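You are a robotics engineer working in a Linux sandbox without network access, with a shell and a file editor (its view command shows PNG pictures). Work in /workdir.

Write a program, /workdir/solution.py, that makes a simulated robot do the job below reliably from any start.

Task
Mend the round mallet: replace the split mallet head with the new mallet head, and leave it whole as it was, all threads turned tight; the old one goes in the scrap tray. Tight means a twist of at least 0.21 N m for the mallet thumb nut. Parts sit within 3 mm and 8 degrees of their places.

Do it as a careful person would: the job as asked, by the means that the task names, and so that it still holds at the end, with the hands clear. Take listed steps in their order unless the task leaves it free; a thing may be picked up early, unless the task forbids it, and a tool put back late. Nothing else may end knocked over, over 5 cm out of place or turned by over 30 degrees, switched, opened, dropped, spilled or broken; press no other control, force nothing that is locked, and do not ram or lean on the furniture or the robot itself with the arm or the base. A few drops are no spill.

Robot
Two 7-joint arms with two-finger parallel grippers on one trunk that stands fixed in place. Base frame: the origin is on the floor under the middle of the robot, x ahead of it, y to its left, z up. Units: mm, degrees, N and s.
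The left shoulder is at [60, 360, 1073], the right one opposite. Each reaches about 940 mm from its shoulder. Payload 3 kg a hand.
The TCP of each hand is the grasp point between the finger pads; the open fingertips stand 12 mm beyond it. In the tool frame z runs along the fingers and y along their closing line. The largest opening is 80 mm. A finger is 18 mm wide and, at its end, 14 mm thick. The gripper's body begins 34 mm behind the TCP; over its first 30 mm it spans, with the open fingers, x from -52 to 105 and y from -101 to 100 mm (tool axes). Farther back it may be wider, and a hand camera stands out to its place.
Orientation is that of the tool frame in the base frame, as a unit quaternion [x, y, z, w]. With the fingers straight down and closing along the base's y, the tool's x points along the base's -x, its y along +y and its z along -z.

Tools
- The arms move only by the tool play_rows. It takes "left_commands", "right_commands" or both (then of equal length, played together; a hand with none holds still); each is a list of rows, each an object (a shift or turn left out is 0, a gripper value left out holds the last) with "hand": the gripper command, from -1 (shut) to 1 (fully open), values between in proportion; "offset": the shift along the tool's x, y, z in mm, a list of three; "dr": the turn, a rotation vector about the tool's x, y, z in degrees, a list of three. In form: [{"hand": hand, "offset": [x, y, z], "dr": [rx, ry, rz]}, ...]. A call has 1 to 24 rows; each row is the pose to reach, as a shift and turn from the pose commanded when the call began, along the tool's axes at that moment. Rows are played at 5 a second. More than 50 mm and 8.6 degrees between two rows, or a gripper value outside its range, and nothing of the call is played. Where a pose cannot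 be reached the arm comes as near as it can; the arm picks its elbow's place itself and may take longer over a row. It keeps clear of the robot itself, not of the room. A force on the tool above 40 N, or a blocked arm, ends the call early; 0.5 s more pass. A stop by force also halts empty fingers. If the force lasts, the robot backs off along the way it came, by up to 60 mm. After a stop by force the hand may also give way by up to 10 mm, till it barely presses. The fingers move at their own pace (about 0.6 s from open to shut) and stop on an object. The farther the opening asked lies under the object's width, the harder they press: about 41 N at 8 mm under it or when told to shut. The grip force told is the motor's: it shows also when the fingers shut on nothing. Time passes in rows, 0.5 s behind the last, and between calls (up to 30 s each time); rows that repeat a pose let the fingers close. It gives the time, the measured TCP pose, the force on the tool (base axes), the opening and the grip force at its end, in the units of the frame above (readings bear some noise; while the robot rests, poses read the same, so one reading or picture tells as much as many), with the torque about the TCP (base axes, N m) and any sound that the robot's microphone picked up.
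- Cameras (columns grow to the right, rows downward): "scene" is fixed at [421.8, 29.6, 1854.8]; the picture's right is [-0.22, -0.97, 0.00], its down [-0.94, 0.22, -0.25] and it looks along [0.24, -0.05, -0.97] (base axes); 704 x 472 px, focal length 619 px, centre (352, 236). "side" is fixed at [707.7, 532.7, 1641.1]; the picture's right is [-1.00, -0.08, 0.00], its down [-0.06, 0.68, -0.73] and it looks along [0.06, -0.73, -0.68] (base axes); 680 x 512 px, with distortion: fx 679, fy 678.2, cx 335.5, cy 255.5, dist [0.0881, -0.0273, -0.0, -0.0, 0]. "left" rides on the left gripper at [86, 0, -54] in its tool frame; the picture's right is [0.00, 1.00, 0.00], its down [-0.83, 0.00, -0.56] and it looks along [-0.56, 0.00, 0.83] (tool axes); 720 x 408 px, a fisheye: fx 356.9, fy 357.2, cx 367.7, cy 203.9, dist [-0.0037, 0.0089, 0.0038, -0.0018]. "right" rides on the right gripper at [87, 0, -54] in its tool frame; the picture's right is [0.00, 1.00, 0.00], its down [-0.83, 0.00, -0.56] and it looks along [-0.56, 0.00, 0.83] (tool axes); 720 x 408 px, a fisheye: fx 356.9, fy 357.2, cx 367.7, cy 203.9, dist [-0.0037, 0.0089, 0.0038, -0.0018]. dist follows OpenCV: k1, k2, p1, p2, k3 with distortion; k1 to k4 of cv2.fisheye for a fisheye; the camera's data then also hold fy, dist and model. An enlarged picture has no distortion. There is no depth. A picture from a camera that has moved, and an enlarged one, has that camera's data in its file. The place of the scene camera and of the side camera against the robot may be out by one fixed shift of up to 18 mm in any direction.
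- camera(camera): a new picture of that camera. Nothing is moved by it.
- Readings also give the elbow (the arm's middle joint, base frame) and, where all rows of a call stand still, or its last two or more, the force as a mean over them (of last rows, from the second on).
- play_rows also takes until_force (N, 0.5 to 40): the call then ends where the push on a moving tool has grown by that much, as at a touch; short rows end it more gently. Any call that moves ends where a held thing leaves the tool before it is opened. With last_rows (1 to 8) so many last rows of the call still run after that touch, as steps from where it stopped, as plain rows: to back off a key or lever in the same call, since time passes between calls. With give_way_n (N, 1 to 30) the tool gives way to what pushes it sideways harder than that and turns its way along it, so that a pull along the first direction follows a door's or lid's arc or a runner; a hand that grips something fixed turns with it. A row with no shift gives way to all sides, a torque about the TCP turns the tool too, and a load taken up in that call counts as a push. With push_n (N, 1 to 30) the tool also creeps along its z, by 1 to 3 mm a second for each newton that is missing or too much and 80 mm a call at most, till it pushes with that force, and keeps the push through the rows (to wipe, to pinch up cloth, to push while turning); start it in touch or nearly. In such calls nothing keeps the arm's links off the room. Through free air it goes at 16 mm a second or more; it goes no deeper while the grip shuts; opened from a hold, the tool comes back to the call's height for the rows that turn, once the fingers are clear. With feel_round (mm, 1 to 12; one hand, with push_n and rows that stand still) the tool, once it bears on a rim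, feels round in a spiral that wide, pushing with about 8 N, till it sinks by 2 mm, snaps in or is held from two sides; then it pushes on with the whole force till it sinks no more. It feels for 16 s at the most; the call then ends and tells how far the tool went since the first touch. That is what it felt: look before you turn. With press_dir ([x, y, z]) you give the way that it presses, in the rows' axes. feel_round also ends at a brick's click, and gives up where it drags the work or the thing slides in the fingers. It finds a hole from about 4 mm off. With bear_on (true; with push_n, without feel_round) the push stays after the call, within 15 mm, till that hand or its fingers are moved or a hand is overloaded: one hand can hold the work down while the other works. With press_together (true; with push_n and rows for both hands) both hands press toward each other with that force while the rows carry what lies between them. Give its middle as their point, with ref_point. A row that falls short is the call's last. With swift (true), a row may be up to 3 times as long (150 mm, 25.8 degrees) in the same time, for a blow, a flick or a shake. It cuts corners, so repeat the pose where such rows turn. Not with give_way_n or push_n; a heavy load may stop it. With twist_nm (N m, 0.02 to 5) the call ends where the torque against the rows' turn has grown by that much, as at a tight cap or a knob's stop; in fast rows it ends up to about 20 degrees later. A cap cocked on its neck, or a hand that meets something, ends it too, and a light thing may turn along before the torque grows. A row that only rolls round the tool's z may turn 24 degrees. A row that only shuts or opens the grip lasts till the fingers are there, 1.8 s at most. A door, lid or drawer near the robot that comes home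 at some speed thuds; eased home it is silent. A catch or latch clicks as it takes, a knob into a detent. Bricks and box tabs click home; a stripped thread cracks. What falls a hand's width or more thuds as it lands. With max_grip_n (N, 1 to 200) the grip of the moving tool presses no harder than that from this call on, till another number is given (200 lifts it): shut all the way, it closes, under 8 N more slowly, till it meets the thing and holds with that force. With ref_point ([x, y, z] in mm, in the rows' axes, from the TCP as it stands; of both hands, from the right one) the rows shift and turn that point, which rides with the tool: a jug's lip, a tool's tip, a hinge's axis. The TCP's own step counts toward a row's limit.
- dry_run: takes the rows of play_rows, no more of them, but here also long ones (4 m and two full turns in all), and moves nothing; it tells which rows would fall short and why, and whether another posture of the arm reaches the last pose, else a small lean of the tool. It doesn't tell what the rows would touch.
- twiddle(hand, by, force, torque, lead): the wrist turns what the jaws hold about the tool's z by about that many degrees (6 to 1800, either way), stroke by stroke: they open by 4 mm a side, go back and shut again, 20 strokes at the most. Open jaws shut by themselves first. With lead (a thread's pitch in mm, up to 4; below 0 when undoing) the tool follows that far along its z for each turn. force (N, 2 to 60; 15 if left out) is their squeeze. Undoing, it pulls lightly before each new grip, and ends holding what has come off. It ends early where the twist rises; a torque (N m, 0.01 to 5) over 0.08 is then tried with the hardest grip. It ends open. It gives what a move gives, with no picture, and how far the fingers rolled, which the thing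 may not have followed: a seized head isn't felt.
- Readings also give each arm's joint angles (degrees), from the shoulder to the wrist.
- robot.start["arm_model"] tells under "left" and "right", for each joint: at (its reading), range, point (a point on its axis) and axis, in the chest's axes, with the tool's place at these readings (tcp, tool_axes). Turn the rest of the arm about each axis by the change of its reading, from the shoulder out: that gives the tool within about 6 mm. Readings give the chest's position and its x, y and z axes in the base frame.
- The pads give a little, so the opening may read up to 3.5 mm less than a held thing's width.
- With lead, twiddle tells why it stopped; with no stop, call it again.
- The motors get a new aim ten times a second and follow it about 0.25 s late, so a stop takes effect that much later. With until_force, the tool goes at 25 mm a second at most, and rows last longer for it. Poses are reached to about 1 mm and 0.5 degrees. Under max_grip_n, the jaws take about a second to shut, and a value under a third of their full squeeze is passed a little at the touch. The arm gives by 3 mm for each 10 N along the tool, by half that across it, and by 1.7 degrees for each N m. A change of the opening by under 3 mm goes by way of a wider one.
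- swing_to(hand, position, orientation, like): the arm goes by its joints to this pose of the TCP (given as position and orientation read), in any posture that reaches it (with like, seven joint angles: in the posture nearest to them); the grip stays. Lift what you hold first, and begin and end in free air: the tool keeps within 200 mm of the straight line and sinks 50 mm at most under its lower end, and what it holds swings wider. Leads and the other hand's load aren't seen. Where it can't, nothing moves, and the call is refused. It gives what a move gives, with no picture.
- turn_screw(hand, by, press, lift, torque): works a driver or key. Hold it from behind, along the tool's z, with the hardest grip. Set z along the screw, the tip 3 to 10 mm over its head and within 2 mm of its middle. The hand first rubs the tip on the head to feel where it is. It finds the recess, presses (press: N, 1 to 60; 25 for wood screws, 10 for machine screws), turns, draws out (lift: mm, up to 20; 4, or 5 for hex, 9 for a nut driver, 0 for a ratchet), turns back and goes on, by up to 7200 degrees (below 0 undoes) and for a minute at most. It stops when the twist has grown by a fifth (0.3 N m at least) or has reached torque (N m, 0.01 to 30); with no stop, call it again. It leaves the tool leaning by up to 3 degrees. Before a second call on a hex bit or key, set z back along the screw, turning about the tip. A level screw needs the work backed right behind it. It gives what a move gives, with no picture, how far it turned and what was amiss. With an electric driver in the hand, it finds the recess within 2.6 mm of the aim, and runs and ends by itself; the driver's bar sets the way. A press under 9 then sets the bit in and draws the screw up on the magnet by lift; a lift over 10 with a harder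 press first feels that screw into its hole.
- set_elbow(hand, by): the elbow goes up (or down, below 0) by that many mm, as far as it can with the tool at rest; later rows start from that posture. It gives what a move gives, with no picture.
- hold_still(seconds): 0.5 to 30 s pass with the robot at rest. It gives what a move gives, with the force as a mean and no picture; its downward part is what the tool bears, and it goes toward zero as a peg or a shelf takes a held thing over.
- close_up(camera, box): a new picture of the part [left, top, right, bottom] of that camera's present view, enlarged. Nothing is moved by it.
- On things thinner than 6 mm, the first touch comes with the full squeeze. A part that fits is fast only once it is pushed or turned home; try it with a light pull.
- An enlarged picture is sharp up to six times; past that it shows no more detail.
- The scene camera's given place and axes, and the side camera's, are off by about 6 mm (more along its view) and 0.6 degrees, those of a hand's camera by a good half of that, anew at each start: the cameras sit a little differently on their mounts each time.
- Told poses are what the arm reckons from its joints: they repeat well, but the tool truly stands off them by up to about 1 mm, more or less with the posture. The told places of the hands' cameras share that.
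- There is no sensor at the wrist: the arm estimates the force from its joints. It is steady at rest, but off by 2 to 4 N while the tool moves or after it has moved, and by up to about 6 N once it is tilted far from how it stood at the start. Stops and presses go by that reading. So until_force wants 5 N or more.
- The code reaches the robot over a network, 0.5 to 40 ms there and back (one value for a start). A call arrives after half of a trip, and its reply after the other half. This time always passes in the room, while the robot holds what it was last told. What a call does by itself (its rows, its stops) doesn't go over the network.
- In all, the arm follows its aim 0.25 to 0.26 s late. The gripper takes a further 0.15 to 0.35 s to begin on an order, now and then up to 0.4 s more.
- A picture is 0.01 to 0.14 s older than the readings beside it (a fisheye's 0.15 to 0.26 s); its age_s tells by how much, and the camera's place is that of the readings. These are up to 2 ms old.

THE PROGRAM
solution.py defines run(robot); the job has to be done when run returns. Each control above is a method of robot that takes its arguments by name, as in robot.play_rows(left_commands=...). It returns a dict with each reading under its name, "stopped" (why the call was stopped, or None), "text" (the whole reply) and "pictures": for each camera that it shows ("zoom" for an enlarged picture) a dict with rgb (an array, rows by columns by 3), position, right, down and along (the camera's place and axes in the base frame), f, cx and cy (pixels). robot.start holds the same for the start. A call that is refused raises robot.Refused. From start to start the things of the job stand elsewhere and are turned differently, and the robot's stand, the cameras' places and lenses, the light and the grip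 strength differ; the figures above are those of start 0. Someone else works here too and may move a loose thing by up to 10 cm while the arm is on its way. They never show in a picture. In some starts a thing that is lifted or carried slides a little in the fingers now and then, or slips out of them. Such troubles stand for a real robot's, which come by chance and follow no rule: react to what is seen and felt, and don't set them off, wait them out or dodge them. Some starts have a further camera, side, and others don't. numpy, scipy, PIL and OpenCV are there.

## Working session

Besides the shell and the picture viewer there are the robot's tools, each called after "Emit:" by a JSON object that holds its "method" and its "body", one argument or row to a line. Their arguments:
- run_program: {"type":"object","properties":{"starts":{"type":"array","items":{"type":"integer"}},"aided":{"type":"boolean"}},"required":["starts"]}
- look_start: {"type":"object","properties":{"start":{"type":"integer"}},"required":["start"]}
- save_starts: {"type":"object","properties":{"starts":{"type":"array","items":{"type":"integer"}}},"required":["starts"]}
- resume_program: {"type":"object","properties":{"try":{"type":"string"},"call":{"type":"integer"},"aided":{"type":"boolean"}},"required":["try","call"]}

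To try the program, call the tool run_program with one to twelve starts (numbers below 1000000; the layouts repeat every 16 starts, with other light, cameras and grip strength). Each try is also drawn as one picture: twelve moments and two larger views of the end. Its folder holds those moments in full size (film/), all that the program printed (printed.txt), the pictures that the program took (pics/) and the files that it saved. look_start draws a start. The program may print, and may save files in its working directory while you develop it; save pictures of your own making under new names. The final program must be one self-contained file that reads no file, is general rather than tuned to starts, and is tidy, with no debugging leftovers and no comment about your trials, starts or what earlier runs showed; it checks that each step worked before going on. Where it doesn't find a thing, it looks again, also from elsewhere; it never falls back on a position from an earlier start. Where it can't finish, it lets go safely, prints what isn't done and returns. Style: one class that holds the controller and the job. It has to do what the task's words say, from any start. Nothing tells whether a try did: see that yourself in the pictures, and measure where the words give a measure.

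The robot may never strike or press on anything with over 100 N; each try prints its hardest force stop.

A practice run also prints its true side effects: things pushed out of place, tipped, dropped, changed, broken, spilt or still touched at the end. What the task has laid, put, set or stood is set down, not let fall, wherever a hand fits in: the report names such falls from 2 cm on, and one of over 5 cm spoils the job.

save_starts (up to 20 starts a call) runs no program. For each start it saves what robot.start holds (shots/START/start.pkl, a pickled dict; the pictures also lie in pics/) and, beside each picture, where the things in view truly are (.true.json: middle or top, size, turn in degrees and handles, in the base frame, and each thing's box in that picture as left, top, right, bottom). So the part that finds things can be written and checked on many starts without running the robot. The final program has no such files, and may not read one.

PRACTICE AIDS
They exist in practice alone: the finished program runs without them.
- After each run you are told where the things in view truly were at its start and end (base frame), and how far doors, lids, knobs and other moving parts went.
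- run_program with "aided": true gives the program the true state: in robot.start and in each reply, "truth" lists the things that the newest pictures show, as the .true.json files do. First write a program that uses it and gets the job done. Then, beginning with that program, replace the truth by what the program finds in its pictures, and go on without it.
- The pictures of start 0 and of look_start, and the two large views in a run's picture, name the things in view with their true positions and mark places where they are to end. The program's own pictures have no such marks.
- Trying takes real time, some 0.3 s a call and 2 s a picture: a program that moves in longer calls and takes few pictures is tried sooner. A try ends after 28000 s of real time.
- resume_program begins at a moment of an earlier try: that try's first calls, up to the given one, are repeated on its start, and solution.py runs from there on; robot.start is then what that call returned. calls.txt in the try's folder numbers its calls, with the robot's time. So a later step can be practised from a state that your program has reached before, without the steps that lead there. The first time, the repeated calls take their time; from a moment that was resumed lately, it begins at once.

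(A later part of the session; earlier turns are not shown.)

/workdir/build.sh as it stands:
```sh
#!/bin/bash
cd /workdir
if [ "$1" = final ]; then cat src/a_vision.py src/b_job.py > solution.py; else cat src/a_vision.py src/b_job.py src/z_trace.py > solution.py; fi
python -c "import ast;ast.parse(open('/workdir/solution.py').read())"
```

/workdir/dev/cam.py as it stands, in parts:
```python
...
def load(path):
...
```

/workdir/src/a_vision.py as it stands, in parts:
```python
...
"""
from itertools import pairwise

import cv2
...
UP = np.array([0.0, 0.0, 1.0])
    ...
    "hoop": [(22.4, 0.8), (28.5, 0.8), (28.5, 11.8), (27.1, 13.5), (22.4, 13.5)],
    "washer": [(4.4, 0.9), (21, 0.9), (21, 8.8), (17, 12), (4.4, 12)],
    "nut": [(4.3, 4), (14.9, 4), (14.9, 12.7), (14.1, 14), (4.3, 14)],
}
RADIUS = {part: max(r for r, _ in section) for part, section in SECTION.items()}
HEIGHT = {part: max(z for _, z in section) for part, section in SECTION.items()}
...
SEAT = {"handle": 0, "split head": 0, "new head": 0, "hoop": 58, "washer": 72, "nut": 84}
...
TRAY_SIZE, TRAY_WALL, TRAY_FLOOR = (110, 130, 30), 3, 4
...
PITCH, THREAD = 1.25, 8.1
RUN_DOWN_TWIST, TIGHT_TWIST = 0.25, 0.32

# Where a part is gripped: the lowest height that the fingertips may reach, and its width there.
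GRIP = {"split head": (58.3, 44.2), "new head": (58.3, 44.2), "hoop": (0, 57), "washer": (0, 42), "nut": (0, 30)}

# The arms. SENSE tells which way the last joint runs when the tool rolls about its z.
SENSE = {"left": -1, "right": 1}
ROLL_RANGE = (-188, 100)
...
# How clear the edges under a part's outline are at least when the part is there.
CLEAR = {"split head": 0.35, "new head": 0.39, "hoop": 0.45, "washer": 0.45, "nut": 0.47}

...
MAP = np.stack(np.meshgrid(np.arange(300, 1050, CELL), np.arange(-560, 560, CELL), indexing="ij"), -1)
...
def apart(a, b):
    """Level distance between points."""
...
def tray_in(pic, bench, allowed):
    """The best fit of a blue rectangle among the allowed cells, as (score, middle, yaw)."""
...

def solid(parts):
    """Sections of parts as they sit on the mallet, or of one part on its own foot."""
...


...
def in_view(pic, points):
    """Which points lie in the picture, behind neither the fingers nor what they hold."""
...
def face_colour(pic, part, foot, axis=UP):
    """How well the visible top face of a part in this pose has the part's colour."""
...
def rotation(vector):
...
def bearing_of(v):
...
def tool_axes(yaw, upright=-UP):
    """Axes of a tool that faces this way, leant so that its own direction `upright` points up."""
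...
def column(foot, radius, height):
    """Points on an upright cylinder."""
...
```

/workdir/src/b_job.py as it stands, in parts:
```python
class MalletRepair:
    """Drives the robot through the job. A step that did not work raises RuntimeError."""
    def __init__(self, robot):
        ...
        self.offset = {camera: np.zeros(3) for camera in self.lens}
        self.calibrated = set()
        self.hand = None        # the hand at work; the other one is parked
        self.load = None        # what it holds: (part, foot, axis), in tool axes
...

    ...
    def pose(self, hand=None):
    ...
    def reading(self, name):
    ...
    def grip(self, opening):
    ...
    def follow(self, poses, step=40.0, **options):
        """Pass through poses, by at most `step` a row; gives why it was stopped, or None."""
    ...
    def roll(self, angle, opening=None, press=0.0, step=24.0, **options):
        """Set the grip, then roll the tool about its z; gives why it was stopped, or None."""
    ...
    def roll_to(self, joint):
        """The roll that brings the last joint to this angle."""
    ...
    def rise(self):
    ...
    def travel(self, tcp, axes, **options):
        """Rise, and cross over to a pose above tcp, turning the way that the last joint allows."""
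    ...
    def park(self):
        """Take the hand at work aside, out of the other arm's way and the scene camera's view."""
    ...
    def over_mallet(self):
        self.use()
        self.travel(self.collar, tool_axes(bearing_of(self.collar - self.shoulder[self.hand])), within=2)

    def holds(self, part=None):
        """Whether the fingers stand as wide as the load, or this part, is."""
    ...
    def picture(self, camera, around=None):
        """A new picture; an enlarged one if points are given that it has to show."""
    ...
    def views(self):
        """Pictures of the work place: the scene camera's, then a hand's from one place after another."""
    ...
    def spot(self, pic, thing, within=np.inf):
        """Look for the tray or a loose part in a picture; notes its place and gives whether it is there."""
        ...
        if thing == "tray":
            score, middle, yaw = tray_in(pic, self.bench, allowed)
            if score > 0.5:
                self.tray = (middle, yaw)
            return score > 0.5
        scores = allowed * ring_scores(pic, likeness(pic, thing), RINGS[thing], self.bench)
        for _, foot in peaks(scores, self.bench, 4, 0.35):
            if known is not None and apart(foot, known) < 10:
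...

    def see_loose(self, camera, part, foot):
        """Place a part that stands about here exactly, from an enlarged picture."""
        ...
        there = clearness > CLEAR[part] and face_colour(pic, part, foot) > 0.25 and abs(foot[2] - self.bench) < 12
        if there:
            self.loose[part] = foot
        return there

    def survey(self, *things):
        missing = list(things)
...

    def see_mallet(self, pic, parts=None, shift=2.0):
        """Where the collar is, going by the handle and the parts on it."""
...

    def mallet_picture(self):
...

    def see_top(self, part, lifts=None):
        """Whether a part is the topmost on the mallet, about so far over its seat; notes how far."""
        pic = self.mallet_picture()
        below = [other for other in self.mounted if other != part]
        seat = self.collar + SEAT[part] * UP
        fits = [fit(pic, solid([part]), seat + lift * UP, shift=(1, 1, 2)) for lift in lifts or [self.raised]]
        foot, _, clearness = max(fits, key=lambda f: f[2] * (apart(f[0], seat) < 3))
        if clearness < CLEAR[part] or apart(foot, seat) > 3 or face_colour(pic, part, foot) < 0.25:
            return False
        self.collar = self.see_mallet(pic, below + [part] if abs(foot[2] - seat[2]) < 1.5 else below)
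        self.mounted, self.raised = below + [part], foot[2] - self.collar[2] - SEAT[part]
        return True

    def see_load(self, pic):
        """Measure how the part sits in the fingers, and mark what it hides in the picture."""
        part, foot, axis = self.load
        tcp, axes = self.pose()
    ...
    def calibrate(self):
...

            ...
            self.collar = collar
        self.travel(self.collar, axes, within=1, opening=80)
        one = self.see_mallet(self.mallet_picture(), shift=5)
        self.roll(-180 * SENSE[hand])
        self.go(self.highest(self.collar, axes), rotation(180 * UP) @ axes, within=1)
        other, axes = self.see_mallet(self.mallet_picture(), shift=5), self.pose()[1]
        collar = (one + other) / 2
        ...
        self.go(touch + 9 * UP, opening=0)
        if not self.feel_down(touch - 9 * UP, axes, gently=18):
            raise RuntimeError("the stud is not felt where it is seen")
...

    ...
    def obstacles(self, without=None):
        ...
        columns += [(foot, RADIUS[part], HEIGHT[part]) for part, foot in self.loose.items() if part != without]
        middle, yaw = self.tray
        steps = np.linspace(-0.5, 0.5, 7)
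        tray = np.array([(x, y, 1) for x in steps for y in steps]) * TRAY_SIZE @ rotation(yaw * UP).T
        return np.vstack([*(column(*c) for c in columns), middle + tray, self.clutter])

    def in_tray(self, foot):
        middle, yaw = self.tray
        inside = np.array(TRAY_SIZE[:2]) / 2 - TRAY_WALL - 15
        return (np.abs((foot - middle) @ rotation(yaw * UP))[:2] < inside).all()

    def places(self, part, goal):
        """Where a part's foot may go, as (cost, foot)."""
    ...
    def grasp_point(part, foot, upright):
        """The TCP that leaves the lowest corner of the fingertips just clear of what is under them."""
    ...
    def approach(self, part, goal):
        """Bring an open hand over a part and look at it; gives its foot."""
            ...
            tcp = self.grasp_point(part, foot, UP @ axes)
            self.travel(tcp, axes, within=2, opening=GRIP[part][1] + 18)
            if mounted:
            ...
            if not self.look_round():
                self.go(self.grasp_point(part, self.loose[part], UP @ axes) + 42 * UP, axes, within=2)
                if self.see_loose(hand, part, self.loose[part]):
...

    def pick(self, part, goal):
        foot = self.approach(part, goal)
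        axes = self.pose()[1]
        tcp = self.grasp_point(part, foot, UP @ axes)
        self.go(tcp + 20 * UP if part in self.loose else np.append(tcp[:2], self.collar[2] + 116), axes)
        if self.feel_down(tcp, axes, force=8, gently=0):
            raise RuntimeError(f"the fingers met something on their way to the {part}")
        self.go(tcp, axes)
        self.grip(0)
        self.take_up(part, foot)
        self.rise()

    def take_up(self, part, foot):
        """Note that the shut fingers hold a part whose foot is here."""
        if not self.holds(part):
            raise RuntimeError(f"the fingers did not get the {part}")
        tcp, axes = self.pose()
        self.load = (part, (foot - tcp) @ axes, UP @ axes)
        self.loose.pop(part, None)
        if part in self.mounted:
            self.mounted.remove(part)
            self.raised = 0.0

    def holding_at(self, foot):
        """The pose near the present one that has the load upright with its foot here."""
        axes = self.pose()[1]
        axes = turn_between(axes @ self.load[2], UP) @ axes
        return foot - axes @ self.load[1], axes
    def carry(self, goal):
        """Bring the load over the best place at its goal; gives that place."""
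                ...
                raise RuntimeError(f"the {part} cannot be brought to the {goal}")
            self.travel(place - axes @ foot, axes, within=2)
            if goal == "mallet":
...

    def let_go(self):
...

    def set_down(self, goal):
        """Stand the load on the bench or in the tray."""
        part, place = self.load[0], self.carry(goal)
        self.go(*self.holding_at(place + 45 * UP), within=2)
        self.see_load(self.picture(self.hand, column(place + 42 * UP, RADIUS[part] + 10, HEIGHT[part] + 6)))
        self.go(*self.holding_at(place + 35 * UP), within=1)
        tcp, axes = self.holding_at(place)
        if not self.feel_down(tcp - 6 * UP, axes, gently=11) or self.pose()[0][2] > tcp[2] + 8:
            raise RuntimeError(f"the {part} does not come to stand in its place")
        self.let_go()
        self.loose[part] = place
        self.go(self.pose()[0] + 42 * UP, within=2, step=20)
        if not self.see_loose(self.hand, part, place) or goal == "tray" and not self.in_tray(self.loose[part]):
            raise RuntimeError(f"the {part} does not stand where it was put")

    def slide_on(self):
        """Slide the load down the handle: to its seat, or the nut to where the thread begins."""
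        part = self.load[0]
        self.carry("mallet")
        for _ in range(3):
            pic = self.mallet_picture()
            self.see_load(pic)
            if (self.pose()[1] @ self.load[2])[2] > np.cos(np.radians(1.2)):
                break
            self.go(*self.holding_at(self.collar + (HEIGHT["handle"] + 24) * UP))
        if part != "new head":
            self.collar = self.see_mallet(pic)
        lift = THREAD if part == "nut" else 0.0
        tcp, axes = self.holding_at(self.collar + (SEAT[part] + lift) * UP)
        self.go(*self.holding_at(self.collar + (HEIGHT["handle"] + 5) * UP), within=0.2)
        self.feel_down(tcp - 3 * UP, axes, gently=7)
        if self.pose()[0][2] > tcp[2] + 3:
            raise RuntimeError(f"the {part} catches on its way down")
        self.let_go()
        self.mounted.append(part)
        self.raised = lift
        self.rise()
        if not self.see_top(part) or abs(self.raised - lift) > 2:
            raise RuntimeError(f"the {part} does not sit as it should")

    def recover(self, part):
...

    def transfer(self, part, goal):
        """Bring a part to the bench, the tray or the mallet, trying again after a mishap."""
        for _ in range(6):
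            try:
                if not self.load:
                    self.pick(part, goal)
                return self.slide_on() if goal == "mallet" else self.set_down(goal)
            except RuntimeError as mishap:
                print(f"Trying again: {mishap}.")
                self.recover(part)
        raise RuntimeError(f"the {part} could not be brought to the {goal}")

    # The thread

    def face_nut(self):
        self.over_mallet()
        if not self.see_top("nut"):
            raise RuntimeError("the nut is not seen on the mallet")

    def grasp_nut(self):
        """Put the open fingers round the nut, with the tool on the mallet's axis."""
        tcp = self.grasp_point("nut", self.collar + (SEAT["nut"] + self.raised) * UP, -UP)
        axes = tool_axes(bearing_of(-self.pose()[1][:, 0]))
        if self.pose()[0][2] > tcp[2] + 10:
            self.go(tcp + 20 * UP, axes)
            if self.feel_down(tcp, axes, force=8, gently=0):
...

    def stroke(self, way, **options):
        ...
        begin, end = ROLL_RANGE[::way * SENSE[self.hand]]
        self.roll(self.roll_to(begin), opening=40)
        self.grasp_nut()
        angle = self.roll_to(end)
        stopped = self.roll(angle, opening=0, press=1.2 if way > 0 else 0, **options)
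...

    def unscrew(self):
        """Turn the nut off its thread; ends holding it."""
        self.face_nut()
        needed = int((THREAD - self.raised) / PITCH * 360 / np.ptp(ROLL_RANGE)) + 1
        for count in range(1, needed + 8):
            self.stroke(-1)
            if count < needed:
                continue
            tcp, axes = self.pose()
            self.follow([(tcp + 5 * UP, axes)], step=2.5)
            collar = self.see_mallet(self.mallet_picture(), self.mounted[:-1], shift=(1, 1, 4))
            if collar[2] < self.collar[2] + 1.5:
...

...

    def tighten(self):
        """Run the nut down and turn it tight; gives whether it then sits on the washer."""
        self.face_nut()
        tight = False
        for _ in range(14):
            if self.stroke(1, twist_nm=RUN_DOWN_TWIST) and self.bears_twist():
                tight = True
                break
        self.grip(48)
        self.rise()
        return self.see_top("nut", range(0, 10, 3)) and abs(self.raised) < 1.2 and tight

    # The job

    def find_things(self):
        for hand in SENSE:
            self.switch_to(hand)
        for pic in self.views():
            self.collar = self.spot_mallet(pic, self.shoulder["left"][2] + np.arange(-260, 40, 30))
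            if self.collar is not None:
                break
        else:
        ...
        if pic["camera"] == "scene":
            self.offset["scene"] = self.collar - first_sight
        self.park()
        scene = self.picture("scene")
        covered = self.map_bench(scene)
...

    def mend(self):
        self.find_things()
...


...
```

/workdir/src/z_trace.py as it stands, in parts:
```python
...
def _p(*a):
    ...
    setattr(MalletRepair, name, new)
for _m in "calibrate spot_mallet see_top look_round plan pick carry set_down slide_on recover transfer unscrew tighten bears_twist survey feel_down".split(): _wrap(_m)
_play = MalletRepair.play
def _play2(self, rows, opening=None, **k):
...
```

```bash
cd /workdir && cp -r src src_v1 && python - <<'EOF'
import re
p='src/b_job.py'; s=open(p).read()
def rep(a,b,cnt=1):
    global s
    assert s.count(a)>=1, a
    if cnt==1: assert s.count(a)==1, (s.count(a), a)
    s=s.replace(a,b)
def method(name,new):
    global s
    m=re.search(r"    def %s\(.*?(?=\n\n    def |\n\n    @|\n\n    # |\n\n\ndef )"%name,s,re.S)
    assert m,name
    s=s[:m.start()]+new.strip("\n")+s[m.end():]

rep("        self.calibrated = set()\n","        self.touched = {}       # for each calibrated hand, the collar's height as it felt it\n")
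rep("self.calibrated","self.touched",0)

method("go",'''
    def go(self, tcp, axes=None, via=(), within=2.0, **options):
        """Move through free air, and correct the pose once if it is missed."""
        axes = self.pose()[1] if axes is None else axes
        for poses, allowed in (([*via, (tcp, axes)], within), ([(tcp, axes)], within + 3)):
            stopped = self.follow(poses, **options)
            if stopped:
                raise RuntimeError(stopped)
            if np.linalg.norm(self.pose()[0] - tcp) < allowed:
                return
        raise RuntimeError("the arm does not reach its pose")
''')
method("feel_down",'''
    def feel_down(self, tcp, axes, step=2.5):
        """Sink towards a pose till something is met; gives how far over it that was, or None."""
        stopped = self.follow([(tcp, axes)], step=step, until_force=TOUCH)
        if self.load and not self.holds():
            raise RuntimeError(f"the {self.load[0]} has left the fingers")
        return self.pose()[0][2] - tcp[2] if stopped else None

    def reach_down(self, tcp, axes):
        """Lower the open fingers round a part."""
        if (self.feel_down(tcp, axes, step=4) or 0) > 3:
            raise RuntimeError("the fingers met something on their way down")
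''')
rep("self.travel(self.collar, tool_axes(bearing_of(self.collar - self.shoulder[self.hand])), within=2)",
    "self.travel(self.collar, tool_axes(bearing_of(self.collar - self.shoulder[self.hand])))")

rep('''            score, middle, yaw = tray_in(pic, self.bench, allowed)
            if score > 0.5:
                self.tray = (middle, yaw)
            return score > 0.5
''','''            score, middle, yaw = tray_in(pic, self.bench, allowed)
            there = score > 0.5 and in_view(pic, tray_top(middle, yaw)).all()
            if there:
                self.tray = (middle, yaw)
            return there
''')
rep('''        if there:
            self.loose[part] = foot
        return there
''','''        if there:
            ray, floor = foot - pic["position"], self.bench + TRAY_FLOOR * self.in_tray(foot)
            self.loose[part] = foot + ray * (floor - foot[2]) / ray[2]
        return there
''')
method("survey",'''
    def survey(self, *things, within=np.inf):
        """Find things, looking from one place after another."""
        missing = list(things)
        for pic in self.views():
            missing = [thing for thing in missing if not self.spot(pic, thing, within)]
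            if not missing:
                return
        raise RuntimeError(f"the {missing[0]} is nowhere to be seen")
''')
method("see_mallet",'''
    def see_mallet(self, pic, parts=None):
        """Where the collar is, going by the handle and the parts on it."""
        collar, shift = self.collar, 5
        if self.hand in self.touched:
            collar, shift = np.append(collar[:2], self.touched[self.hand]), (2.5, 2.5, 0)
        collar, _, clearness = fit(pic, solid(parts or self.mounted), collar, shift=shift)
        if clearness < CLEAR["handle"]:
            raise RuntimeError("the mallet does not look as it should")
        return collar
''')
method("see_top",'''
    def see_top(self, part, lifts=None):
        """Whether a part is the topmost on the mallet, about so far over its seat; notes how far."""
        pic = self.mallet_picture()
        below = [other for other in self.mounted if other != part]
        seat = self.collar + SEAT[part] * UP
        fits = [fit(pic, solid([part]), seat + lift * UP, shift=(1, 1, 2)) for lift in lifts or [self.raised]]
        foot, _, clearness = max(fits, key=lambda f: f[2] * (apart(f[0], seat) < 4))
        if clearness < CLEAR[part] or apart(foot, seat) > 4 or face_colour(pic, part, foot) < 0.25:
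            return False
        self.collar = self.see_mallet(pic, below + [part] if foot[2] < seat[2] + 2.5 else below)
        ray = foot - pic["position"]
        foot = foot + ray * ((self.collar - foot)[:2] @ ray[:2]) / (ray[:2] @ ray[:2])
        self.mounted, self.raised = below + [part], foot[2] - self.collar[2] - SEAT[part]
        return True
''')
rep('''        self.travel(self.collar, axes, within=1, opening=80)
        one = self.see_mallet(self.mallet_picture(), shift=5)
''','''        self.travel(self.collar, axes, opening=80)
        one = self.see_mallet(self.mallet_picture())
''')
rep('''rotation(180 * UP) @ axes, within=1)
        other, axes = self.see_mallet(self.mallet_picture(), shift=5), self.pose()[1]''','''rotation(180 * UP) @ axes)
        other, axes = self.see_mallet(self.mallet_picture()), self.pose()[1]''')
rep("        if not self.feel_down(touch - 9 * UP, axes, gently=18):","        if self.feel_down(touch - 9 * UP, axes, step=1.5) is None:")
rep("        self.touched.add(hand)\n","        self.touched[hand] = collar[2]\n")
rep('''        middle, yaw = self.tray
        steps = np.linspace(-0.5, 0.5, 7)
        tray = np.array([(x, y, 1) for x in steps for y in steps]) * TRAY_SIZE @ rotation(yaw * UP).T
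        return np.vstack([*(column(*c) for c in columns), middle + tray, self.clutter])
''','''        return np.vstack([*(column(*c) for c in columns), tray_top(*self.tray), self.clutter])
''')
rep('''    def in_tray(self, foot):
        middle, yaw = self.tray
        inside = np.array(TRAY_SIZE[:2]) / 2 - TRAY_WALL - 15
        return (np.abs((foot - middle) @ rotation(yaw * UP))[:2] < inside).all()
''','''    def in_tray(self, foot):
        if self.tray is None:
            return False
        middle, yaw = self.tray
        return (np.abs((foot - middle) @ rotation(yaw * UP))[:2] < np.array(TRAY_SIZE[:2]) / 2 - 15).all()
''')
rep("self.travel(tcp, axes, within=2, opening=GRIP[part][1] + 18)","self.travel(tcp, axes, opening=GRIP[part][1] + 18)")
rep("+ 42 * UP, axes, within=2)","+ 42 * UP, axes)")
method("pick",'''
    def pick(self, part, goal):
        foot = self.approach(part, goal)
        axes = self.pose()[1]
        tcp = self.grasp_point(part, foot, UP @ axes)
        self.go(tcp + 20 * UP if part in self.loose else np.append(tcp[:2], self.collar[2] + 116), axes)
        self.reach_down(tcp, axes)
        self.grip(0)
        if part in self.loose:
            self.take_up(part, foot)
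        elif not self.lift_off(part):
            raise RuntimeError(f"the {part} sticks to the handle")
        self.rise()

    def lift_off(self, part):
        """Lift the gripped top part a little; puts it back and gives False if the mallet comes along."""
        tcp, axes = self.pose()
        lift = HEIGHT[part] / 2
        self.go(tcp + lift * UP, step=lift / 3, within=4)
        pic = self.mallet_picture()
        fits = [fit(pic, solid(self.mounted[:-1]), self.collar + z * UP, shift=1.5) for z in (0, lift - 1)]
        if max(fits, key=lambda f: f[2])[0][2] > self.collar[2] + lift / 2:
            self.feel_down(tcp, axes)
            return False
        self.take_up(part, self.collar + (SEAT[part] + self.raised) * UP + self.pose()[0] - tcp)
        return True
''')
rep("self.travel(place - axes @ foot, axes, within=2)","self.travel(place - axes @ foot, axes)")
method("set_down",'''
    def set_down(self, goal):
        """Stand the load on the bench or in the tray."""
        part, place = self.load[0], self.carry(goal)
        self.go(*self.holding_at(place + 45 * UP))
        self.see_load(self.picture(self.hand, column(place + 42 * UP, RADIUS[part] + 10, HEIGHT[part] + 6)))
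        self.go(*self.holding_at(place + 35 * UP))
        met = self.feel_down(*self.holding_at(place - 8 * UP))
        if met is None or met > 14:
            self.room[apart(MAP, place) < 40] = 0
            raise RuntimeError(f"the {part} does not come to stand in its place")
        self.let_go()
        self.loose[part] = place
        self.go(self.pose()[0] + 42 * UP, step=20)
        if not self.see_loose(self.hand, part, place) or goal == "tray" and not self.in_tray(self.loose[part]):
            raise RuntimeError(f"the {part} does not stand where it was put")

    def line_up(self):
        """Hold the load upright over the stud, and measure where both are."""
        for _ in range(3):
            self.go(*self.holding_at(self.collar + (HEIGHT["handle"] + 24) * UP))
            pic = self.mallet_picture()
            self.see_load(pic)
            if (self.pose()[1] @ self.load[2])[2] > np.cos(np.radians(1.5)):
                break
        if self.load[0] != "new head":
            self.collar = self.see_mallet(pic)
''')
method("slide_on",'''
    def slide_on(self):
        """Slide the load down the handle: to its seat, or the nut to where the thread begins."""
        part = self.load[0]
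        lift = THREAD if part == "nut" else 0.0
        self.carry("mallet")
        for ahead, aside in AIMS:
            self.line_up()
            aim = self.collar + rotation(bearing_of(-self.pose()[1][:, 0]) * UP) @ [ahead, aside, 0]
            for gap in (14, 5):
                self.go(*self.holding_at(aim + (HEIGHT["handle"] + gap) * UP))
            if (self.feel_down(*self.holding_at(aim + (SEAT[part] + lift - 4) * UP)) or 0) < 7.5:
                break
            self.go(self.pose()[0] + max(12, HEIGHT["handle"] - SEAT[part]) * UP, step=10)
        else:
            raise RuntimeError(f"the {part} catches on its way down")
        self.let_go()
        self.mounted.append(part)
        self.raised = lift
        self.rise()
        if not self.see_top(part) or abs(self.raised - lift) > 2:
            raise RuntimeError(f"the {part} does not sit as it should")
''')
method("transfer",'''
    def transfer(self, part, goal):
        """Bring a part to the bench, the tray or the mallet, trying again after a mishap."""
        def attempt():
            if part == "nut" and part in self.mounted:
                self.unscrew()
            elif not self.load:
                self.pick(part, goal)
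            if goal == "mallet":
                self.slide_on()
            else:
                self.set_down(goal)

        self.persist(attempt, lambda: self.recover(part), tries=6)

    @staticmethod
    def persist(attempt, recover, tries):
        for _ in range(tries - 1):
            try:
                return attempt()
            except RuntimeError as mishap:
                print(f"Trying again: {mishap}.")
                recover()
        return attempt()
''')
method("grasp_nut",'''
    def grasp_nut(self, joint):
        """Put the open fingers round the nut, with the last joint at this angle."""
        self.roll(self.roll_to(joint), opening=40)
        tcp = self.grasp_point("nut", self.collar + (SEAT["nut"] + self.raised) * UP, -UP)
        axes = tool_axes(bearing_of(-self.pose()[1][:, 0]))
        if self.pose()[0][2] > tcp[2] + 10:
            self.go(tcp + 20 * UP, axes)
            self.reach_down(tcp, axes)
        else:
            self.go(tcp, axes)
''')
rep('''        self.roll(self.roll_to(begin), opening=40)
        self.grasp_nut()
''','''        self.grasp_nut(begin)
''')
method("unscrew",'''
    def unscrew(self):
        """Turn the nut off its thread; ends holding it."""
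        self.face_nut()
        needed = int((THREAD - self.raised) / PITCH * 360 / np.ptp(ROLL_RANGE)) + 1
        for count in range(1, needed + 8):
            self.stroke(-1)
            if count >= needed and self.lift_off("nut"):
                return
        raise RuntimeError("the nut does not come off")
''')
method("bears_twist",'''
    def bears_twist(self, twist):
        """Take a new hold and turn the nut slowly; gives whether the twist rises that far."""
        self.grasp_nut(np.mean(ROLL_RANGE))
        self.grip(0)
        return bool(self.roll(33, step=1.5, twist_nm=twist))
''')
method("tighten",'''
    def tighten(self):
        """Run the nut down and turn it tight."""
        self.face_nut()
        tight = any(self.stroke(1, twist_nm=RUN_DOWN_TWIST) and any(map(self.bears_twist, TIGHT_TWISTS))
                    for _ in range(14))
        self.grip(48)
        self.rise()
        if not self.see_top("nut", range(0, 10, 3)) or self.raised > 1.5:
            raise RuntimeError("the nut does not sit on the washer")
        if not tight:
            raise RuntimeError("the nut does not get tight")

    def fasten(self):
        """Screw the nut on; if it runs wrong, it is taken off and put on anew."""
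        def attempt():
            self.transfer("nut", "mallet")
            self.tighten()

        self.persist(attempt, lambda: self.recover("nut"), tries=3)
''')
i=s.index("    def mend(self):")
s=s[:i]+'''    def check_tray(self):
        """See that the split head still stands in the tray, and put it back if not."""
        self.survey("tray", "split head", within=130)
        if not self.in_tray(self.loose["split head"]):
            self.transfer("split head", "tray")

    def put_aside(self):
        """Stand what is still held on the bench, or else on whatever is under it, and open the hand."""
        if self.load and self.holds():
            with suppress(RuntimeError):
                self.set_down("bench")
        if self.load and self.holds():
            with suppress(RuntimeError):
                self.feel_down(*self.holding_at(np.append(self.pose()[0][:2], self.bench - 8)), step=4)
        if self.load:
            self.let_go()
        elif self.hand:
            self.grip(max(self.reading("gripper_width"), 62))

    def mend(self):
        steps = [("find the things", partial(self.persist, self.find_things, self.park, 3))]
        steps += [(f"take the {part} off", partial(self.transfer, part, "bench")) for part in ("nut", "washer", "hoop")]
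        steps += [("put the split head in the tray", partial(self.transfer, "split head", "tray"))]
        steps += [(f"put the {part} on", partial(self.transfer, part, "mallet")) for part in ("new head", "hoop", "washer")]
        steps += [("screw the nut tight", self.fasten), ("check the tray", self.check_tray)]
        try:
            while steps:
                steps[0][1]()
                steps.pop(0)
            print("Done: the mallet has its new head and a tight nut, and the split head is in the tray.")
        except (RuntimeError, self.robot.Refused) as trouble:
            print(f"Stopped: {trouble}. Not done: {', '.join(name for name, _ in steps)}.")
            with suppress(RuntimeError, self.robot.Refused):
                self.put_aside()
        with suppress(RuntimeError, self.robot.Refused):
            self.park()


def run(robot):
    MalletRepair(robot).mend()
'''
open(p,'w').write(s)

p='src/a_vision.py'; s=open(p).read()
rep("from itertools import pairwise\n","from contextlib import suppress\nfrom functools import partial\nfrom itertools import pairwise\n")
rep("RUN_DOWN_TWIST, TIGHT_TWIST = 0.25, 0.32\n","RUN_DOWN_TWIST, TIGHT_TWISTS = 0.25, (0.32, 0.32, 0.28)\n")
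rep("# The arms. SENSE",'''# The push that counts as a touch, and where a part is aimed in turn if it catches on the stud:
# (ahead, aside) as the hand's camera sees it, which judges distance worst.
TOUCH = 7
AIMS = [(0, 0), (-1.2, 0), (1.2, 0), (0, 1), (0, -1), (-2.4, 0), (2.4, 0)]

# The arms. SENSE''')
rep('CLEAR = {"split head"','CLEAR = {"handle": 0.33, "split head"')
rep('''def solid(parts):''','''def tray_top(middle, yaw):
    steps = np.linspace(-0.5, 0.5, 7)
    return middle + np.array([(x, y, 1) for x in steps for y in steps]) * TRAY_SIZE @ rotation(yaw * UP).T


def solid(parts):''')
rep('"washer": [(4.4, 0.9), (21, 0.9), (21, 8.8), (17, 12), (4.4, 12)]','"washer": [(4.4, 0.9), (21.25, 0.9), (21.25, 8.9), (17.2, 12), (4.4, 12)]')
rep('"nut": [(4.3, 4), (14.9, 4), (14.9, 12.7), (14.1, 14), (4.3, 14)]','"nut": [(4.3, 4), (15.05, 4), (15.05, 12.7), (14.25, 14), (4.3, 14)]')
open(p,'w').write(s)

p='src/z_trace.py'; s=open(p).read()
rep("transfer unscrew tighten","transfer unscrew lift_off check_tray put_aside tighten")
rep('''_play = MalletRepair.play''','''_see_top = MalletRepair.see_top
def _st(self, *a, **k):
    r = _see_top(self, *a, **k); _p("   raised %.2f" % self.raised, "collar", self.collar); return r
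MalletRepair.see_top = _st
_play = MalletRepair.play''')
open(p,'w').write(s)
EOF
./build.sh && python -m pyflakes solution.py 2>/dev/null | head; grep -n "within=\|gently" src/b_job.py
```

```text
68:    def go(self, tcp, axes=None, via=(), within=2.0, **options):
120:            self.go(top, within=5, step=20)
145:            self.travel(place, tool_axes(0), within=10)
198:                self.travel(shoulder + [ahead, -np.sign(shoulder[1]) * inward, 170], tool_axes(0), within=5)
216:    def spot(self, pic, thing, within=np.inf):
246:    def survey(self, *things, within=np.inf):
261:                self.spot(pic, thing, within=130)
351:            self.travel(self.collar + (HEIGHT["handle"] + 110) * UP, axes, within=5, opening=80)
491:        self.go(tcp + lift * UP, step=lift / 3, within=4)
715:        self.survey("tray", "split head", within=130)
```

```bash
cd /workdir && python - <<'EOF'
import re
p='src/b_job.py'; s=open(p).read()
def rep(a,b,cnt=1):
    global s
    assert s.count(a)==1, (s.count(a), a)
    s=s.replace(a,b)
rep('''            self.go(self.pose()[0] + max(12, HEIGHT["handle"] - SEAT[part]) * UP, step=10)
''','''            self.rise()
''')
rep("    def find_things(self):\n","    def find_mallet(self):\n")
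rep('''            self.offset["scene"] = self.collar - first_sight
        self.park()
''','''            self.offset["scene"] += self.collar - first_sight

    def find_others(self):
        self.park()
''')
rep('''        steps = [("find the things", partial(self.persist, self.find_things, self.park, 3))]
''','''        steps = [("find the mallet", partial(self.persist, self.find_mallet, self.park, 3)),
                 ("find the tray and the new head", partial(self.persist, self.find_others, self.park, 2))]
''')
open(p,'w').write(s)
EOF
./build.sh
```

```text
(no output)
```

Emit:
{"method": "run_program", "body": {
  "starts": [0,17,18,23,24,26,28,21],
  "aided": true
}}

```text
start 0: the program ran to its end; ended at 182 s after 99 calls; force stops 5, the hardest at 40 N; side effects: none; picture: runs/011_start0/film.png
truly, at the start (base frame, mm): new mallet head middle [644.0, 53.0, 886.0], turned 139.0 degrees; brass hoop middle [615.0, -80.0, 1031.0], turned -90.0 degrees; crown washer middle [615.0, -80.0, 1044.0], turned -90.0 degrees; mallet thumb nut middle [615.0, -80.0, 1057.0], turned -90.0 degrees; split mallet head middle [615.0, -80.0, 1002.0], turned -90.0 degrees; mallet scrap top [738.0, -103.0, 854.0], turned -140.0 degrees; mallet handle middle [615.0, -80.0, 961.0], turned -90.0 degrees
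truly, at the end (base frame, mm): new mallet head middle [644.0, 53.0, 886.0], turned 139.0 degrees; brass hoop middle [615.0, -79.0, 1031.0], turned -90.0 degrees; crown washer middle [615.0, -80.0, 1044.0], turned -90.0 degrees; mallet thumb nut middle [607.0, -157.0, 857.0], turned 103.0 degrees; split mallet head middle [615.0, -80.0, 1002.0], turned -90.0 degrees; mallet scrap top [738.0, -103.0, 854.0], turned -140.0 degrees
Trying again: stopped in row 17 (right hand): the held thing left the tool; the commanded pose is now the measured one.
Trying again: stopped in row 5 (right hand): the force on the tool passed its limit at 40 N (the readings are from after the stop); the commanded pose is now the measured one.
Trying again: stopped in row 5 (right hand): the force on the tool passed its limit at 40 N (the readings are from after the stop); the commanded pose is now the measured one.
Trying again: stopped in row 5 (right hand): the force on the tool passed its limit at 40 N (the readings are from after the stop); the commanded pose is now the measured one.
Trying again: stopped in row 5 (right hand): the force on the tool passed its limit at 40 N (the readings are from after the stop); the commanded pose is now the measured one.
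Stopped: stopped in row 5 (right hand): the force on the tool passed its limit at 40 N (the readings are from after the stop); the commanded pose is now the measured one. Not done: take the nut off, take the washer off, take the hoop off, put the split head in the tray, put the new head on, put the hoop on, put the washer on, screw the nut tight, check the tray.

start 17: the program ran to its end; ended at 499 s after 274 calls; force stops 0; side effects: none; picture: runs/011_start17/film.png
truly, at the start (base frame, mm): new mallet head middle [732.0, 90.0, 886.0], turned 161.0 degrees; brass hoop middle [665.0, -80.0, 1031.0], turned -90.0 degrees; crown washer middle [665.0, -80.0, 1044.0], turned -90.0 degrees; mallet thumb nut middle [665.0, -80.0, 1057.0], turned -90.0 degrees; split mallet head middle [665.0, -80.0, 1002.0], turned -90.0 degrees; mallet scrap top [867.0, -65.0, 854.0], turned 91.0 degrees; mallet handle middle [665.0, -80.0, 961.0], turned -90.0 degrees
truly, at the end (base frame, mm): new mallet head middle [666.0, -80.0, 1002.0], turned 145.0 degrees; brass hoop middle [666.0, -79.0, 1031.0], turned -92.0 degrees; crown washer middle [665.0, -80.0, 1044.0], turned -91.0 degrees; mallet thumb nut middle [665.0, -80.0, 1057.0], turned -61.0 degrees; split mallet head middle [892.0, -86.0, 890.0], turned -81.0 degrees; mallet scrap top [867.0, -65.0, 854.0], turned 91.0 degrees
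truly, parts that move: right side bench drawer slides from 0 (shut) to 385 (open) mm: 0 at the start, 0 to 0 on the way, 0 at the end
Trying again: the hoop sticks to the handle.
Trying again: the fingers met something on their way down.
Done: the mallet has its new head and a tight nut, and the split head is in the tray.

start 18: the program ran to its end; ended at 411 s after 231 calls; force stops 0; side effects: none; picture: runs/011_start18/film.png
truly, at the start (base frame, mm): new mallet head middle [745.0, 4.0, 886.0], turned -178.0 degrees; brass hoop middle [615.0, -130.0, 1031.0], turned -90.0 degrees; crown washer middle [615.0, -130.0, 1044.0], turned -90.0 degrees; mallet thumb nut middle [615.0, -130.0, 1057.0], turned -90.0 degrees; split mallet head middle [615.0, -130.0, 1002.0], turned -90.0 degrees; mallet scrap top [830.0, -253.0, 854.0], turned -90.0 degrees; mallet handle middle [615.0, -130.0, 961.0], turned -90.0 degrees
truly, at the end (base frame, mm): new mallet head middle [615.0, -130.0, 1002.0], turned 172.0 degrees; brass hoop middle [615.0, -129.0, 1031.0], turned -93.0 degrees; crown washer middle [615.0, -130.0, 1044.0], turned -94.0 degrees; mallet thumb nut middle [615.0, -130.0, 1057.0], turned -47.0 degrees; split mallet head middle [835.0, -252.0, 890.0], turned -104.0 degrees; mallet scrap top [830.0, -253.0, 854.0], turned -90.0 degrees
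Done: the mallet has its new head and a tight nut, and the split head is in the tray.

start 23: the program ran to its end; ended at 502 s after 285 calls; force stops 0; side effects: none; picture: runs/011_start23/film.png
truly, at the start (base frame, mm): new mallet head middle [681.0, -131.0, 886.0], turned 133.0 degrees; brass hoop middle [565.0, -30.0, 1031.0], turned -90.0 degrees; crown washer middle [565.0, -30.0, 1044.0], turned -90.0 degrees; mallet thumb nut middle [565.0, -30.0, 1057.0], turned -90.0 degrees; split mallet head middle [565.0, -30.0, 1002.0], turned -90.0 degrees; mallet scrap top [789.0, 105.0, 854.0], turned 13.0 degrees; mallet handle middle [565.0, -30.0, 961.0], turned -90.0 degrees
truly, at the end (base frame, mm): new mallet head middle [565.0, -31.0, 1002.0], turned 114.0 degrees; brass hoop middle [565.0, -30.0, 1031.0], turned -92.0 degrees; crown washer middle [566.0, -31.0, 1044.0], turned -23.0 degrees; mallet thumb nut middle [565.0, -30.0, 1057.0], turned -53.0 degrees; split mallet head middle [792.0, 115.0, 890.0], turned -70.0 degrees; mallet scrap top [789.0, 105.0, 854.0], turned 13.0 degrees
Trying again: the hoop sticks to the handle.
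Trying again: the fingers did not get the washer.
Done: the mallet has its new head and a tight nut, and the split head is in the tray.

start 24: the program ran to its end; ended at 210 s after 117 calls; force stops 0; side effects: none; picture: runs/011_start24/film.png
truly, at the start (base frame, mm): new mallet head middle [686.0, 48.0, 886.0], turned -82.0 degrees; brass hoop middle [615.0, -80.0, 1031.0], turned -90.0 degrees; crown washer middle [615.0, -80.0, 1044.0], turned -90.0 degrees; mallet thumb nut middle [615.0, -80.0, 1057.0], turned -90.0 degrees; split mallet head middle [615.0, -80.0, 1002.0], turned -90.0 degrees; mallet scrap top [826.0, -81.0, 854.0], turned 20.0 degrees; mallet handle middle [615.0, -80.0, 961.0], turned -90.0 degrees
truly, at the end (base frame, mm): new mallet head middle [686.0, 48.0, 886.0], turned -82.0 degrees; brass hoop middle [615.0, -80.0, 1031.0], turned -88.0 degrees; crown washer middle [615.0, -80.0, 1044.0], turned -88.0 degrees; mallet thumb nut middle [593.0, 48.0, 857.0], turned -118.0 degrees; split mallet head middle [615.0, -80.0, 1002.0], turned -88.0 degrees; mallet scrap top [826.0, -81.0, 854.0], turned 20.0 degrees
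Trying again: stopped in row 20 (right hand): the held thing left the tool; the commanded pose is now the measured one.
Trying again: the nut is not where it was.
Trying again: the nut is not where it was.
Trying again: the nut is not where it was.
Trying again: the nut is not where it was.
Stopped: the nut is not where it was. Not done: take the nut off, take the washer off, take the hoop off, put the split head in the tray, put the new head on, put the hoop on, put the washer on, screw the nut tight, check the tray.

start 26: the program ran to its end; ended at 547 s after 328 calls; force stops 0; side effects: none; picture: runs/011_start26/film.png
truly, at the start (base frame, mm): new mallet head middle [639.0, 42.0, 886.0], turned 105.0 degrees; brass hoop middle [565.0, 20.0, 1031.0], turned -90.0 degrees; crown washer middle [565.0, 20.0, 1044.0], turned -90.0 degrees; mallet thumb nut middle [565.0, 20.0, 1057.0], turned -90.0 degrees; split mallet head middle [565.0, 20.0, 1002.0], turned -90.0 degrees; mallet scrap top [765.0, 72.0, 854.0], turned -8.0 degrees; mallet handle middle [565.0, 20.0, 961.0], turned -90.0 degrees
truly, at the end (base frame, mm): new mallet head middle [565.0, 20.0, 1002.0], turned -128.0 degrees; brass hoop middle [565.0, 20.0, 1031.0], turned -78.0 degrees; crown washer middle [565.0, 20.0, 1044.0], turned -92.0 degrees; mallet thumb nut middle [565.0, 20.0, 1057.0], turned 38.0 degrees; split mallet head middle [762.0, 58.0, 890.0], turned -78.0 degrees; mallet scrap top [765.0, 72.0, 854.0], turned -8.0 degrees
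Trying again: the washer does not stand where it was put.
Trying again: the washer is not where it was.
Trying again: the washer is not where it was.
Trying again: the washer is not where it was.
Trying again: the washer is not where it was.
Done: the mallet has its new head and a tight nut, and the split head is in the tray.

start 28: the program ran to its end; ended at 474 s after 275 calls; force stops 0; side effects: none; picture: runs/011_start28/film.png
truly, at the start (base frame, mm): new mallet head middle [795.0, 133.0, 886.0], turned 76.0 degrees; brass hoop middle [565.0, -30.0, 1031.0], turned -90.0 degrees; crown washer middle [565.0, -30.0, 1044.0], turned -90.0 degrees; mallet thumb nut middle [565.0, -30.0, 1057.0], turned -90.0 degrees; split mallet head middle [565.0, -30.0, 1002.0], turned -90.0 degrees; mallet scrap top [753.0, -43.0, 854.0], turned -152.0 degrees; mallet handle middle [565.0, -30.0, 961.0], turned -90.0 degrees; large carving blank middle [980.0, 170.0, 1470.0], turned 111.0 degrees
truly, at the end (base frame, mm): new mallet head middle [565.0, -31.0, 1002.0], turned 53.0 degrees; brass hoop middle [566.0, -31.0, 1031.0], turned -91.0 degrees; crown washer middle [565.0, -30.0, 1044.0], turned -59.0 degrees; mallet thumb nut middle [565.0, -30.0, 1057.0], turned -30.0 degrees; split mallet head middle [746.0, -37.0, 890.0], turned -97.0 degrees; mallet scrap top [753.0, -43.0, 854.0], turned -153.0 degrees
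Trying again: the hoop sticks to the handle.
Done: the mallet has its new head and a tight nut, and the split head is in the tray.

start 21: the program ran to its end; ended at 461 s after 271 calls; force stops 0; side effects: none; picture: runs/011_start21/film.png
truly, at the start (base frame, mm): new mallet head middle [579.0, 108.0, 886.0], turned 167.0 degrees; brass hoop middle [565.0, -30.0, 1031.0], turned -90.0 degrees; crown washer middle [565.0, -30.0, 1044.0], turned -90.0 degrees; mallet thumb nut middle [565.0, -30.0, 1057.0], turned -90.0 degrees; split mallet head middle [565.0, -30.0, 1002.0], turned -90.0 degrees; mallet scrap top [693.0, -73.0, 854.0], turned 7.0 degrees; mallet handle middle [565.0, -30.0, 961.0], turned -90.0 degrees; scrap tray middle [693.0, -73.0, 865.0], turned 7.0 degrees
truly, at the end (base frame, mm): new mallet head middle [565.0, -31.0, 1002.0], turned 178.0 degrees; brass hoop middle [565.0, -31.0, 1031.0], turned -101.0 degrees; crown washer middle [565.0, -31.0, 1044.0], turned -47.0 degrees; mallet thumb nut middle [565.0, -30.0, 1057.0], turned -66.0 degrees; split mallet head middle [696.0, -69.0, 890.0], turned -53.0 degrees; mallet scrap top [693.0, -73.0, 854.0], turned 7.0 degrees
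truly, parts that move: right side bench drawer slides from 0 (shut) to 385 (open) mm: 0 at the start, 0 to 0 on the way, 0 at the end
Done: the mallet has its new head and a tight nut, and the split head is in the tray.
```

```bash
cd /workdir && awk '/> lift_off nut/,0' runs/011_start0/trace.txt | cut -c1-250 | head -60
```

```text
 107.2    > lift_off nut
 108.7     pic#11 call 53 right zoom [(newhea,[644,53],850),(brahoo,[616,-80],1024),(crowas,[616,-80],1038),(malnut,[616,-79],1064,1),(splhea,[616,-80],966),(malhan,[615,-80],858)]
 108.7     fit#11 4 [616.7 -79.5 966.1] d [1.  0.4 0.2] e0.55
 108.7     fit#11 4 [616.8 -79.3 966.4] d [ 1.1  0.6 -5.5] e0.54
 108.7    < lift_off True
 108.7   > set_down bench
 108.7    > carry bench
 114.2      play r 21  [ 602.6 -180.9 1110.3] F [-0.9 -0.5  0.8] Tz 0.13 w 0.0 g 32.1 q7 -82.4 ['heard: thud', 'stopped in row 17 (right hand): the held thing left the tool; the commanded pose is now the measured one']
 114.2     !! carry RuntimeError('stopped in row 17 (right hand): the held thing left the tool; the commanded pose is now the measured one')
 114.2    !! set_down RuntimeError('stopped in row 17 (right hand): the held thing left the tool; the commanded pose is now the measured one')
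 114.2   > recover nut
 115.3     play r 1  [ 602.8 -180.9 1110.1] F [-0.3  0.2  0.4] Tz 0.18 w 47.6 g 0.2 q7 -82.4 
 115.3    > survey nut
 119.0     pic#12 call 58 scene wide 
 119.0     pic#13 call 59 scene zoom [(newhea,[644,53],850),(brahoo,[616,-80],1024),(crowas,[616,-80],1038),(malnut,[607,-157],850),(splhea,[616,-80],966)]
 119.0     fit#13 1 [ 607.3 -156.8  848.8] d [-0.2 -1.8 -1.1] e0.78
 119.0   > pick nut bench
 119.0    > plan nut [ 607.1 -156.6  849.9] bench
 119.0    < plan (right,yaw78/lean0.0)
 123.2    > look_round
 123.2     pic#14 call 61 right wide 
 123.2    < look_round False
 125.2     play r 7  [ 608.  -156.4  992.2] F [-1.6 -0.7  3.2] Tz 0.13 w 47.6 g 0.1 q7 -77.9 ['stops so far: 1, the hardest at 40 N', 'stopped in row 5 (right hand): the force on the tool passed its limit at 40 N (the readings are from after the stop
 125.2    !! pick RuntimeError('stopped in row 5 (right hand): the force on the tool passed its limit at 40 N (the readings are from after the stop); the commanded pose is now the measured one')
 125.2   > recover nut
 125.9     play r 1  [ 607.9 -156.4  992.2] F [-1.6 -0.6  2.9] Tz 0.14 w 47.6 g 0.1 q7 -77.9 ['stops so far: 1, the hardest at 40 N']
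 127.8     play r 7  [ 607.8 -156.  1109.5] F [-1.2  0.9 -1. ] Tz 0.15 w 47.6 g 0.0 q7 -71.7 ['stops so far: 1, the hardest at 40 N']
 127.8    > survey nut
 130.9      play r 13  [ 410.4 -519.7 1254.2] F [-0.7  0.5  0. ] Tz -0.12 w 47.6 g 0.2 q7 -45.3 ['stops so far: 1, the hardest at 40 N']
 130.9     pic#15 call 66 scene wide 
 130.9     pic#16 call 67 scene zoom [(newhea,[644,53],850),(brahoo,[615,-79],1024),(crowas,[615,-80],1038),(malnut,[607,-157],850),(splhea,[615,-80],966)]
 130.9     fit#16 1 [ 607.3 -156.8  848.7] d [-0.2 -1.8 -1.2] e0.78
 130.9   > pick nut bench
 130.9    > plan nut [ 607.1 -156.6  849.9] bench
 130.9    < plan (right,yaw78/lean0.0)
 135.3     play r 17  [ 609.2 -157.1 1112.2] F [-0.9 -0.4  0. ] Tz 0.0 w 47.6 g 0.1 q7 -70.5 ['stops so far: 1, the hardest at 40 N']
 136.2     play r 2  [ 607.1 -156.4 1111.2] F [-0.2  0.4  0.1] Tz 0.17 w 47.6 g 0.1 q7 -70.2 ['stops so far: 1, the hardest at 40 N']
 136.2    > look_round
 136.2     pic#17 call 70 right wide 
 136.2    < look_round False
 138.1     play r 7  [ 607.2 -156.1  991.7] F [-1.1  0.3  3.6] Tz 0.16 w 47.6 g 0.1 q7 -77.5 ['stops so far: 2, the hardest at 40 N', 'stopped in row 5 (right hand): the force on the tool passed its limit at 40 N (the readings are from after the stop
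 138.1    !! pick RuntimeError('stopped in row 5 (right hand): the force on the tool passed its limit at 40 N (the readings are from after the stop); the commanded pose is now the measured one')
 138.1   > recover nut
 138.9     play r 1  [ 607.2 -155.6  991.8] F [-1.9 -0.1  3.7] Tz 0.12 w 47.6 g 0.0 q7 -77.5 ['stops so far: 2, the hardest at 40 N']
 140.8     play r 7  [ 607.7 -154.9 1109.9] F [-0.1 -0.2 -0.9] Tz -0.01 w 47.6 g 0.0 q7 -71.1 ['stops so far: 2, the hardest at 40 N']
 140.8    > survey nut
 143.9      play r 13  [ 409.9 -519.2 1254.9] F [-0.1  0.9 -0.9] Tz 0.04 w 47.6 g 0.1 q7 -44.9 ['stops so far: 2, the hardest at 40 N']
 143.9     pic#18 call 75 scene wide 
 143.9     pic#19 call 76 scene zoom [(newhea,[644,53],850),(brahoo,[615,-79],1024),(crowas,[615,-80],1038),(malnut,[607,-157],850),(splhea,[615,-80],966)]
 143.9     fit#19 1 [ 607.3 -156.8  848.7] d [-0.2 -1.8 -1.2] e0.78
 143.9   > pick nut bench
 143.9    > plan nut [ 607.1 -156.5  849.9] bench
 143.9    < plan (right,yaw78/lean0.0)
 148.3     play r 17  [ 607.8 -156.9 1111.1] F [0.2 0.9 0.2] Tz -0.08 w 47.6 g 0.0 q7 -70.3 ['stops so far: 2, the hardest at 40 N']
 148.3    > look_round
 148.3     pic#20 call 78 right wide 
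 148.3    < look_round False
 150.3     play r 7  [ 608.3 -156.9  992. ] F [-2.   0.7  4. ] Tz 0.16 w 47.6 g 0.0 q7 -77.6 ['stops so far: 3, the hardest at 40 N', 'stopped in row 5 (right hand): the force on the tool passed its limit at 40 N (the readings are from after the stop
 150.3    !! pick RuntimeError('stopped in row 5 (right hand): the force on the tool passed its limit at 40 N (the readings are from after the stop); the commanded pose is now the measured one')
 150.3   > recover nut
```

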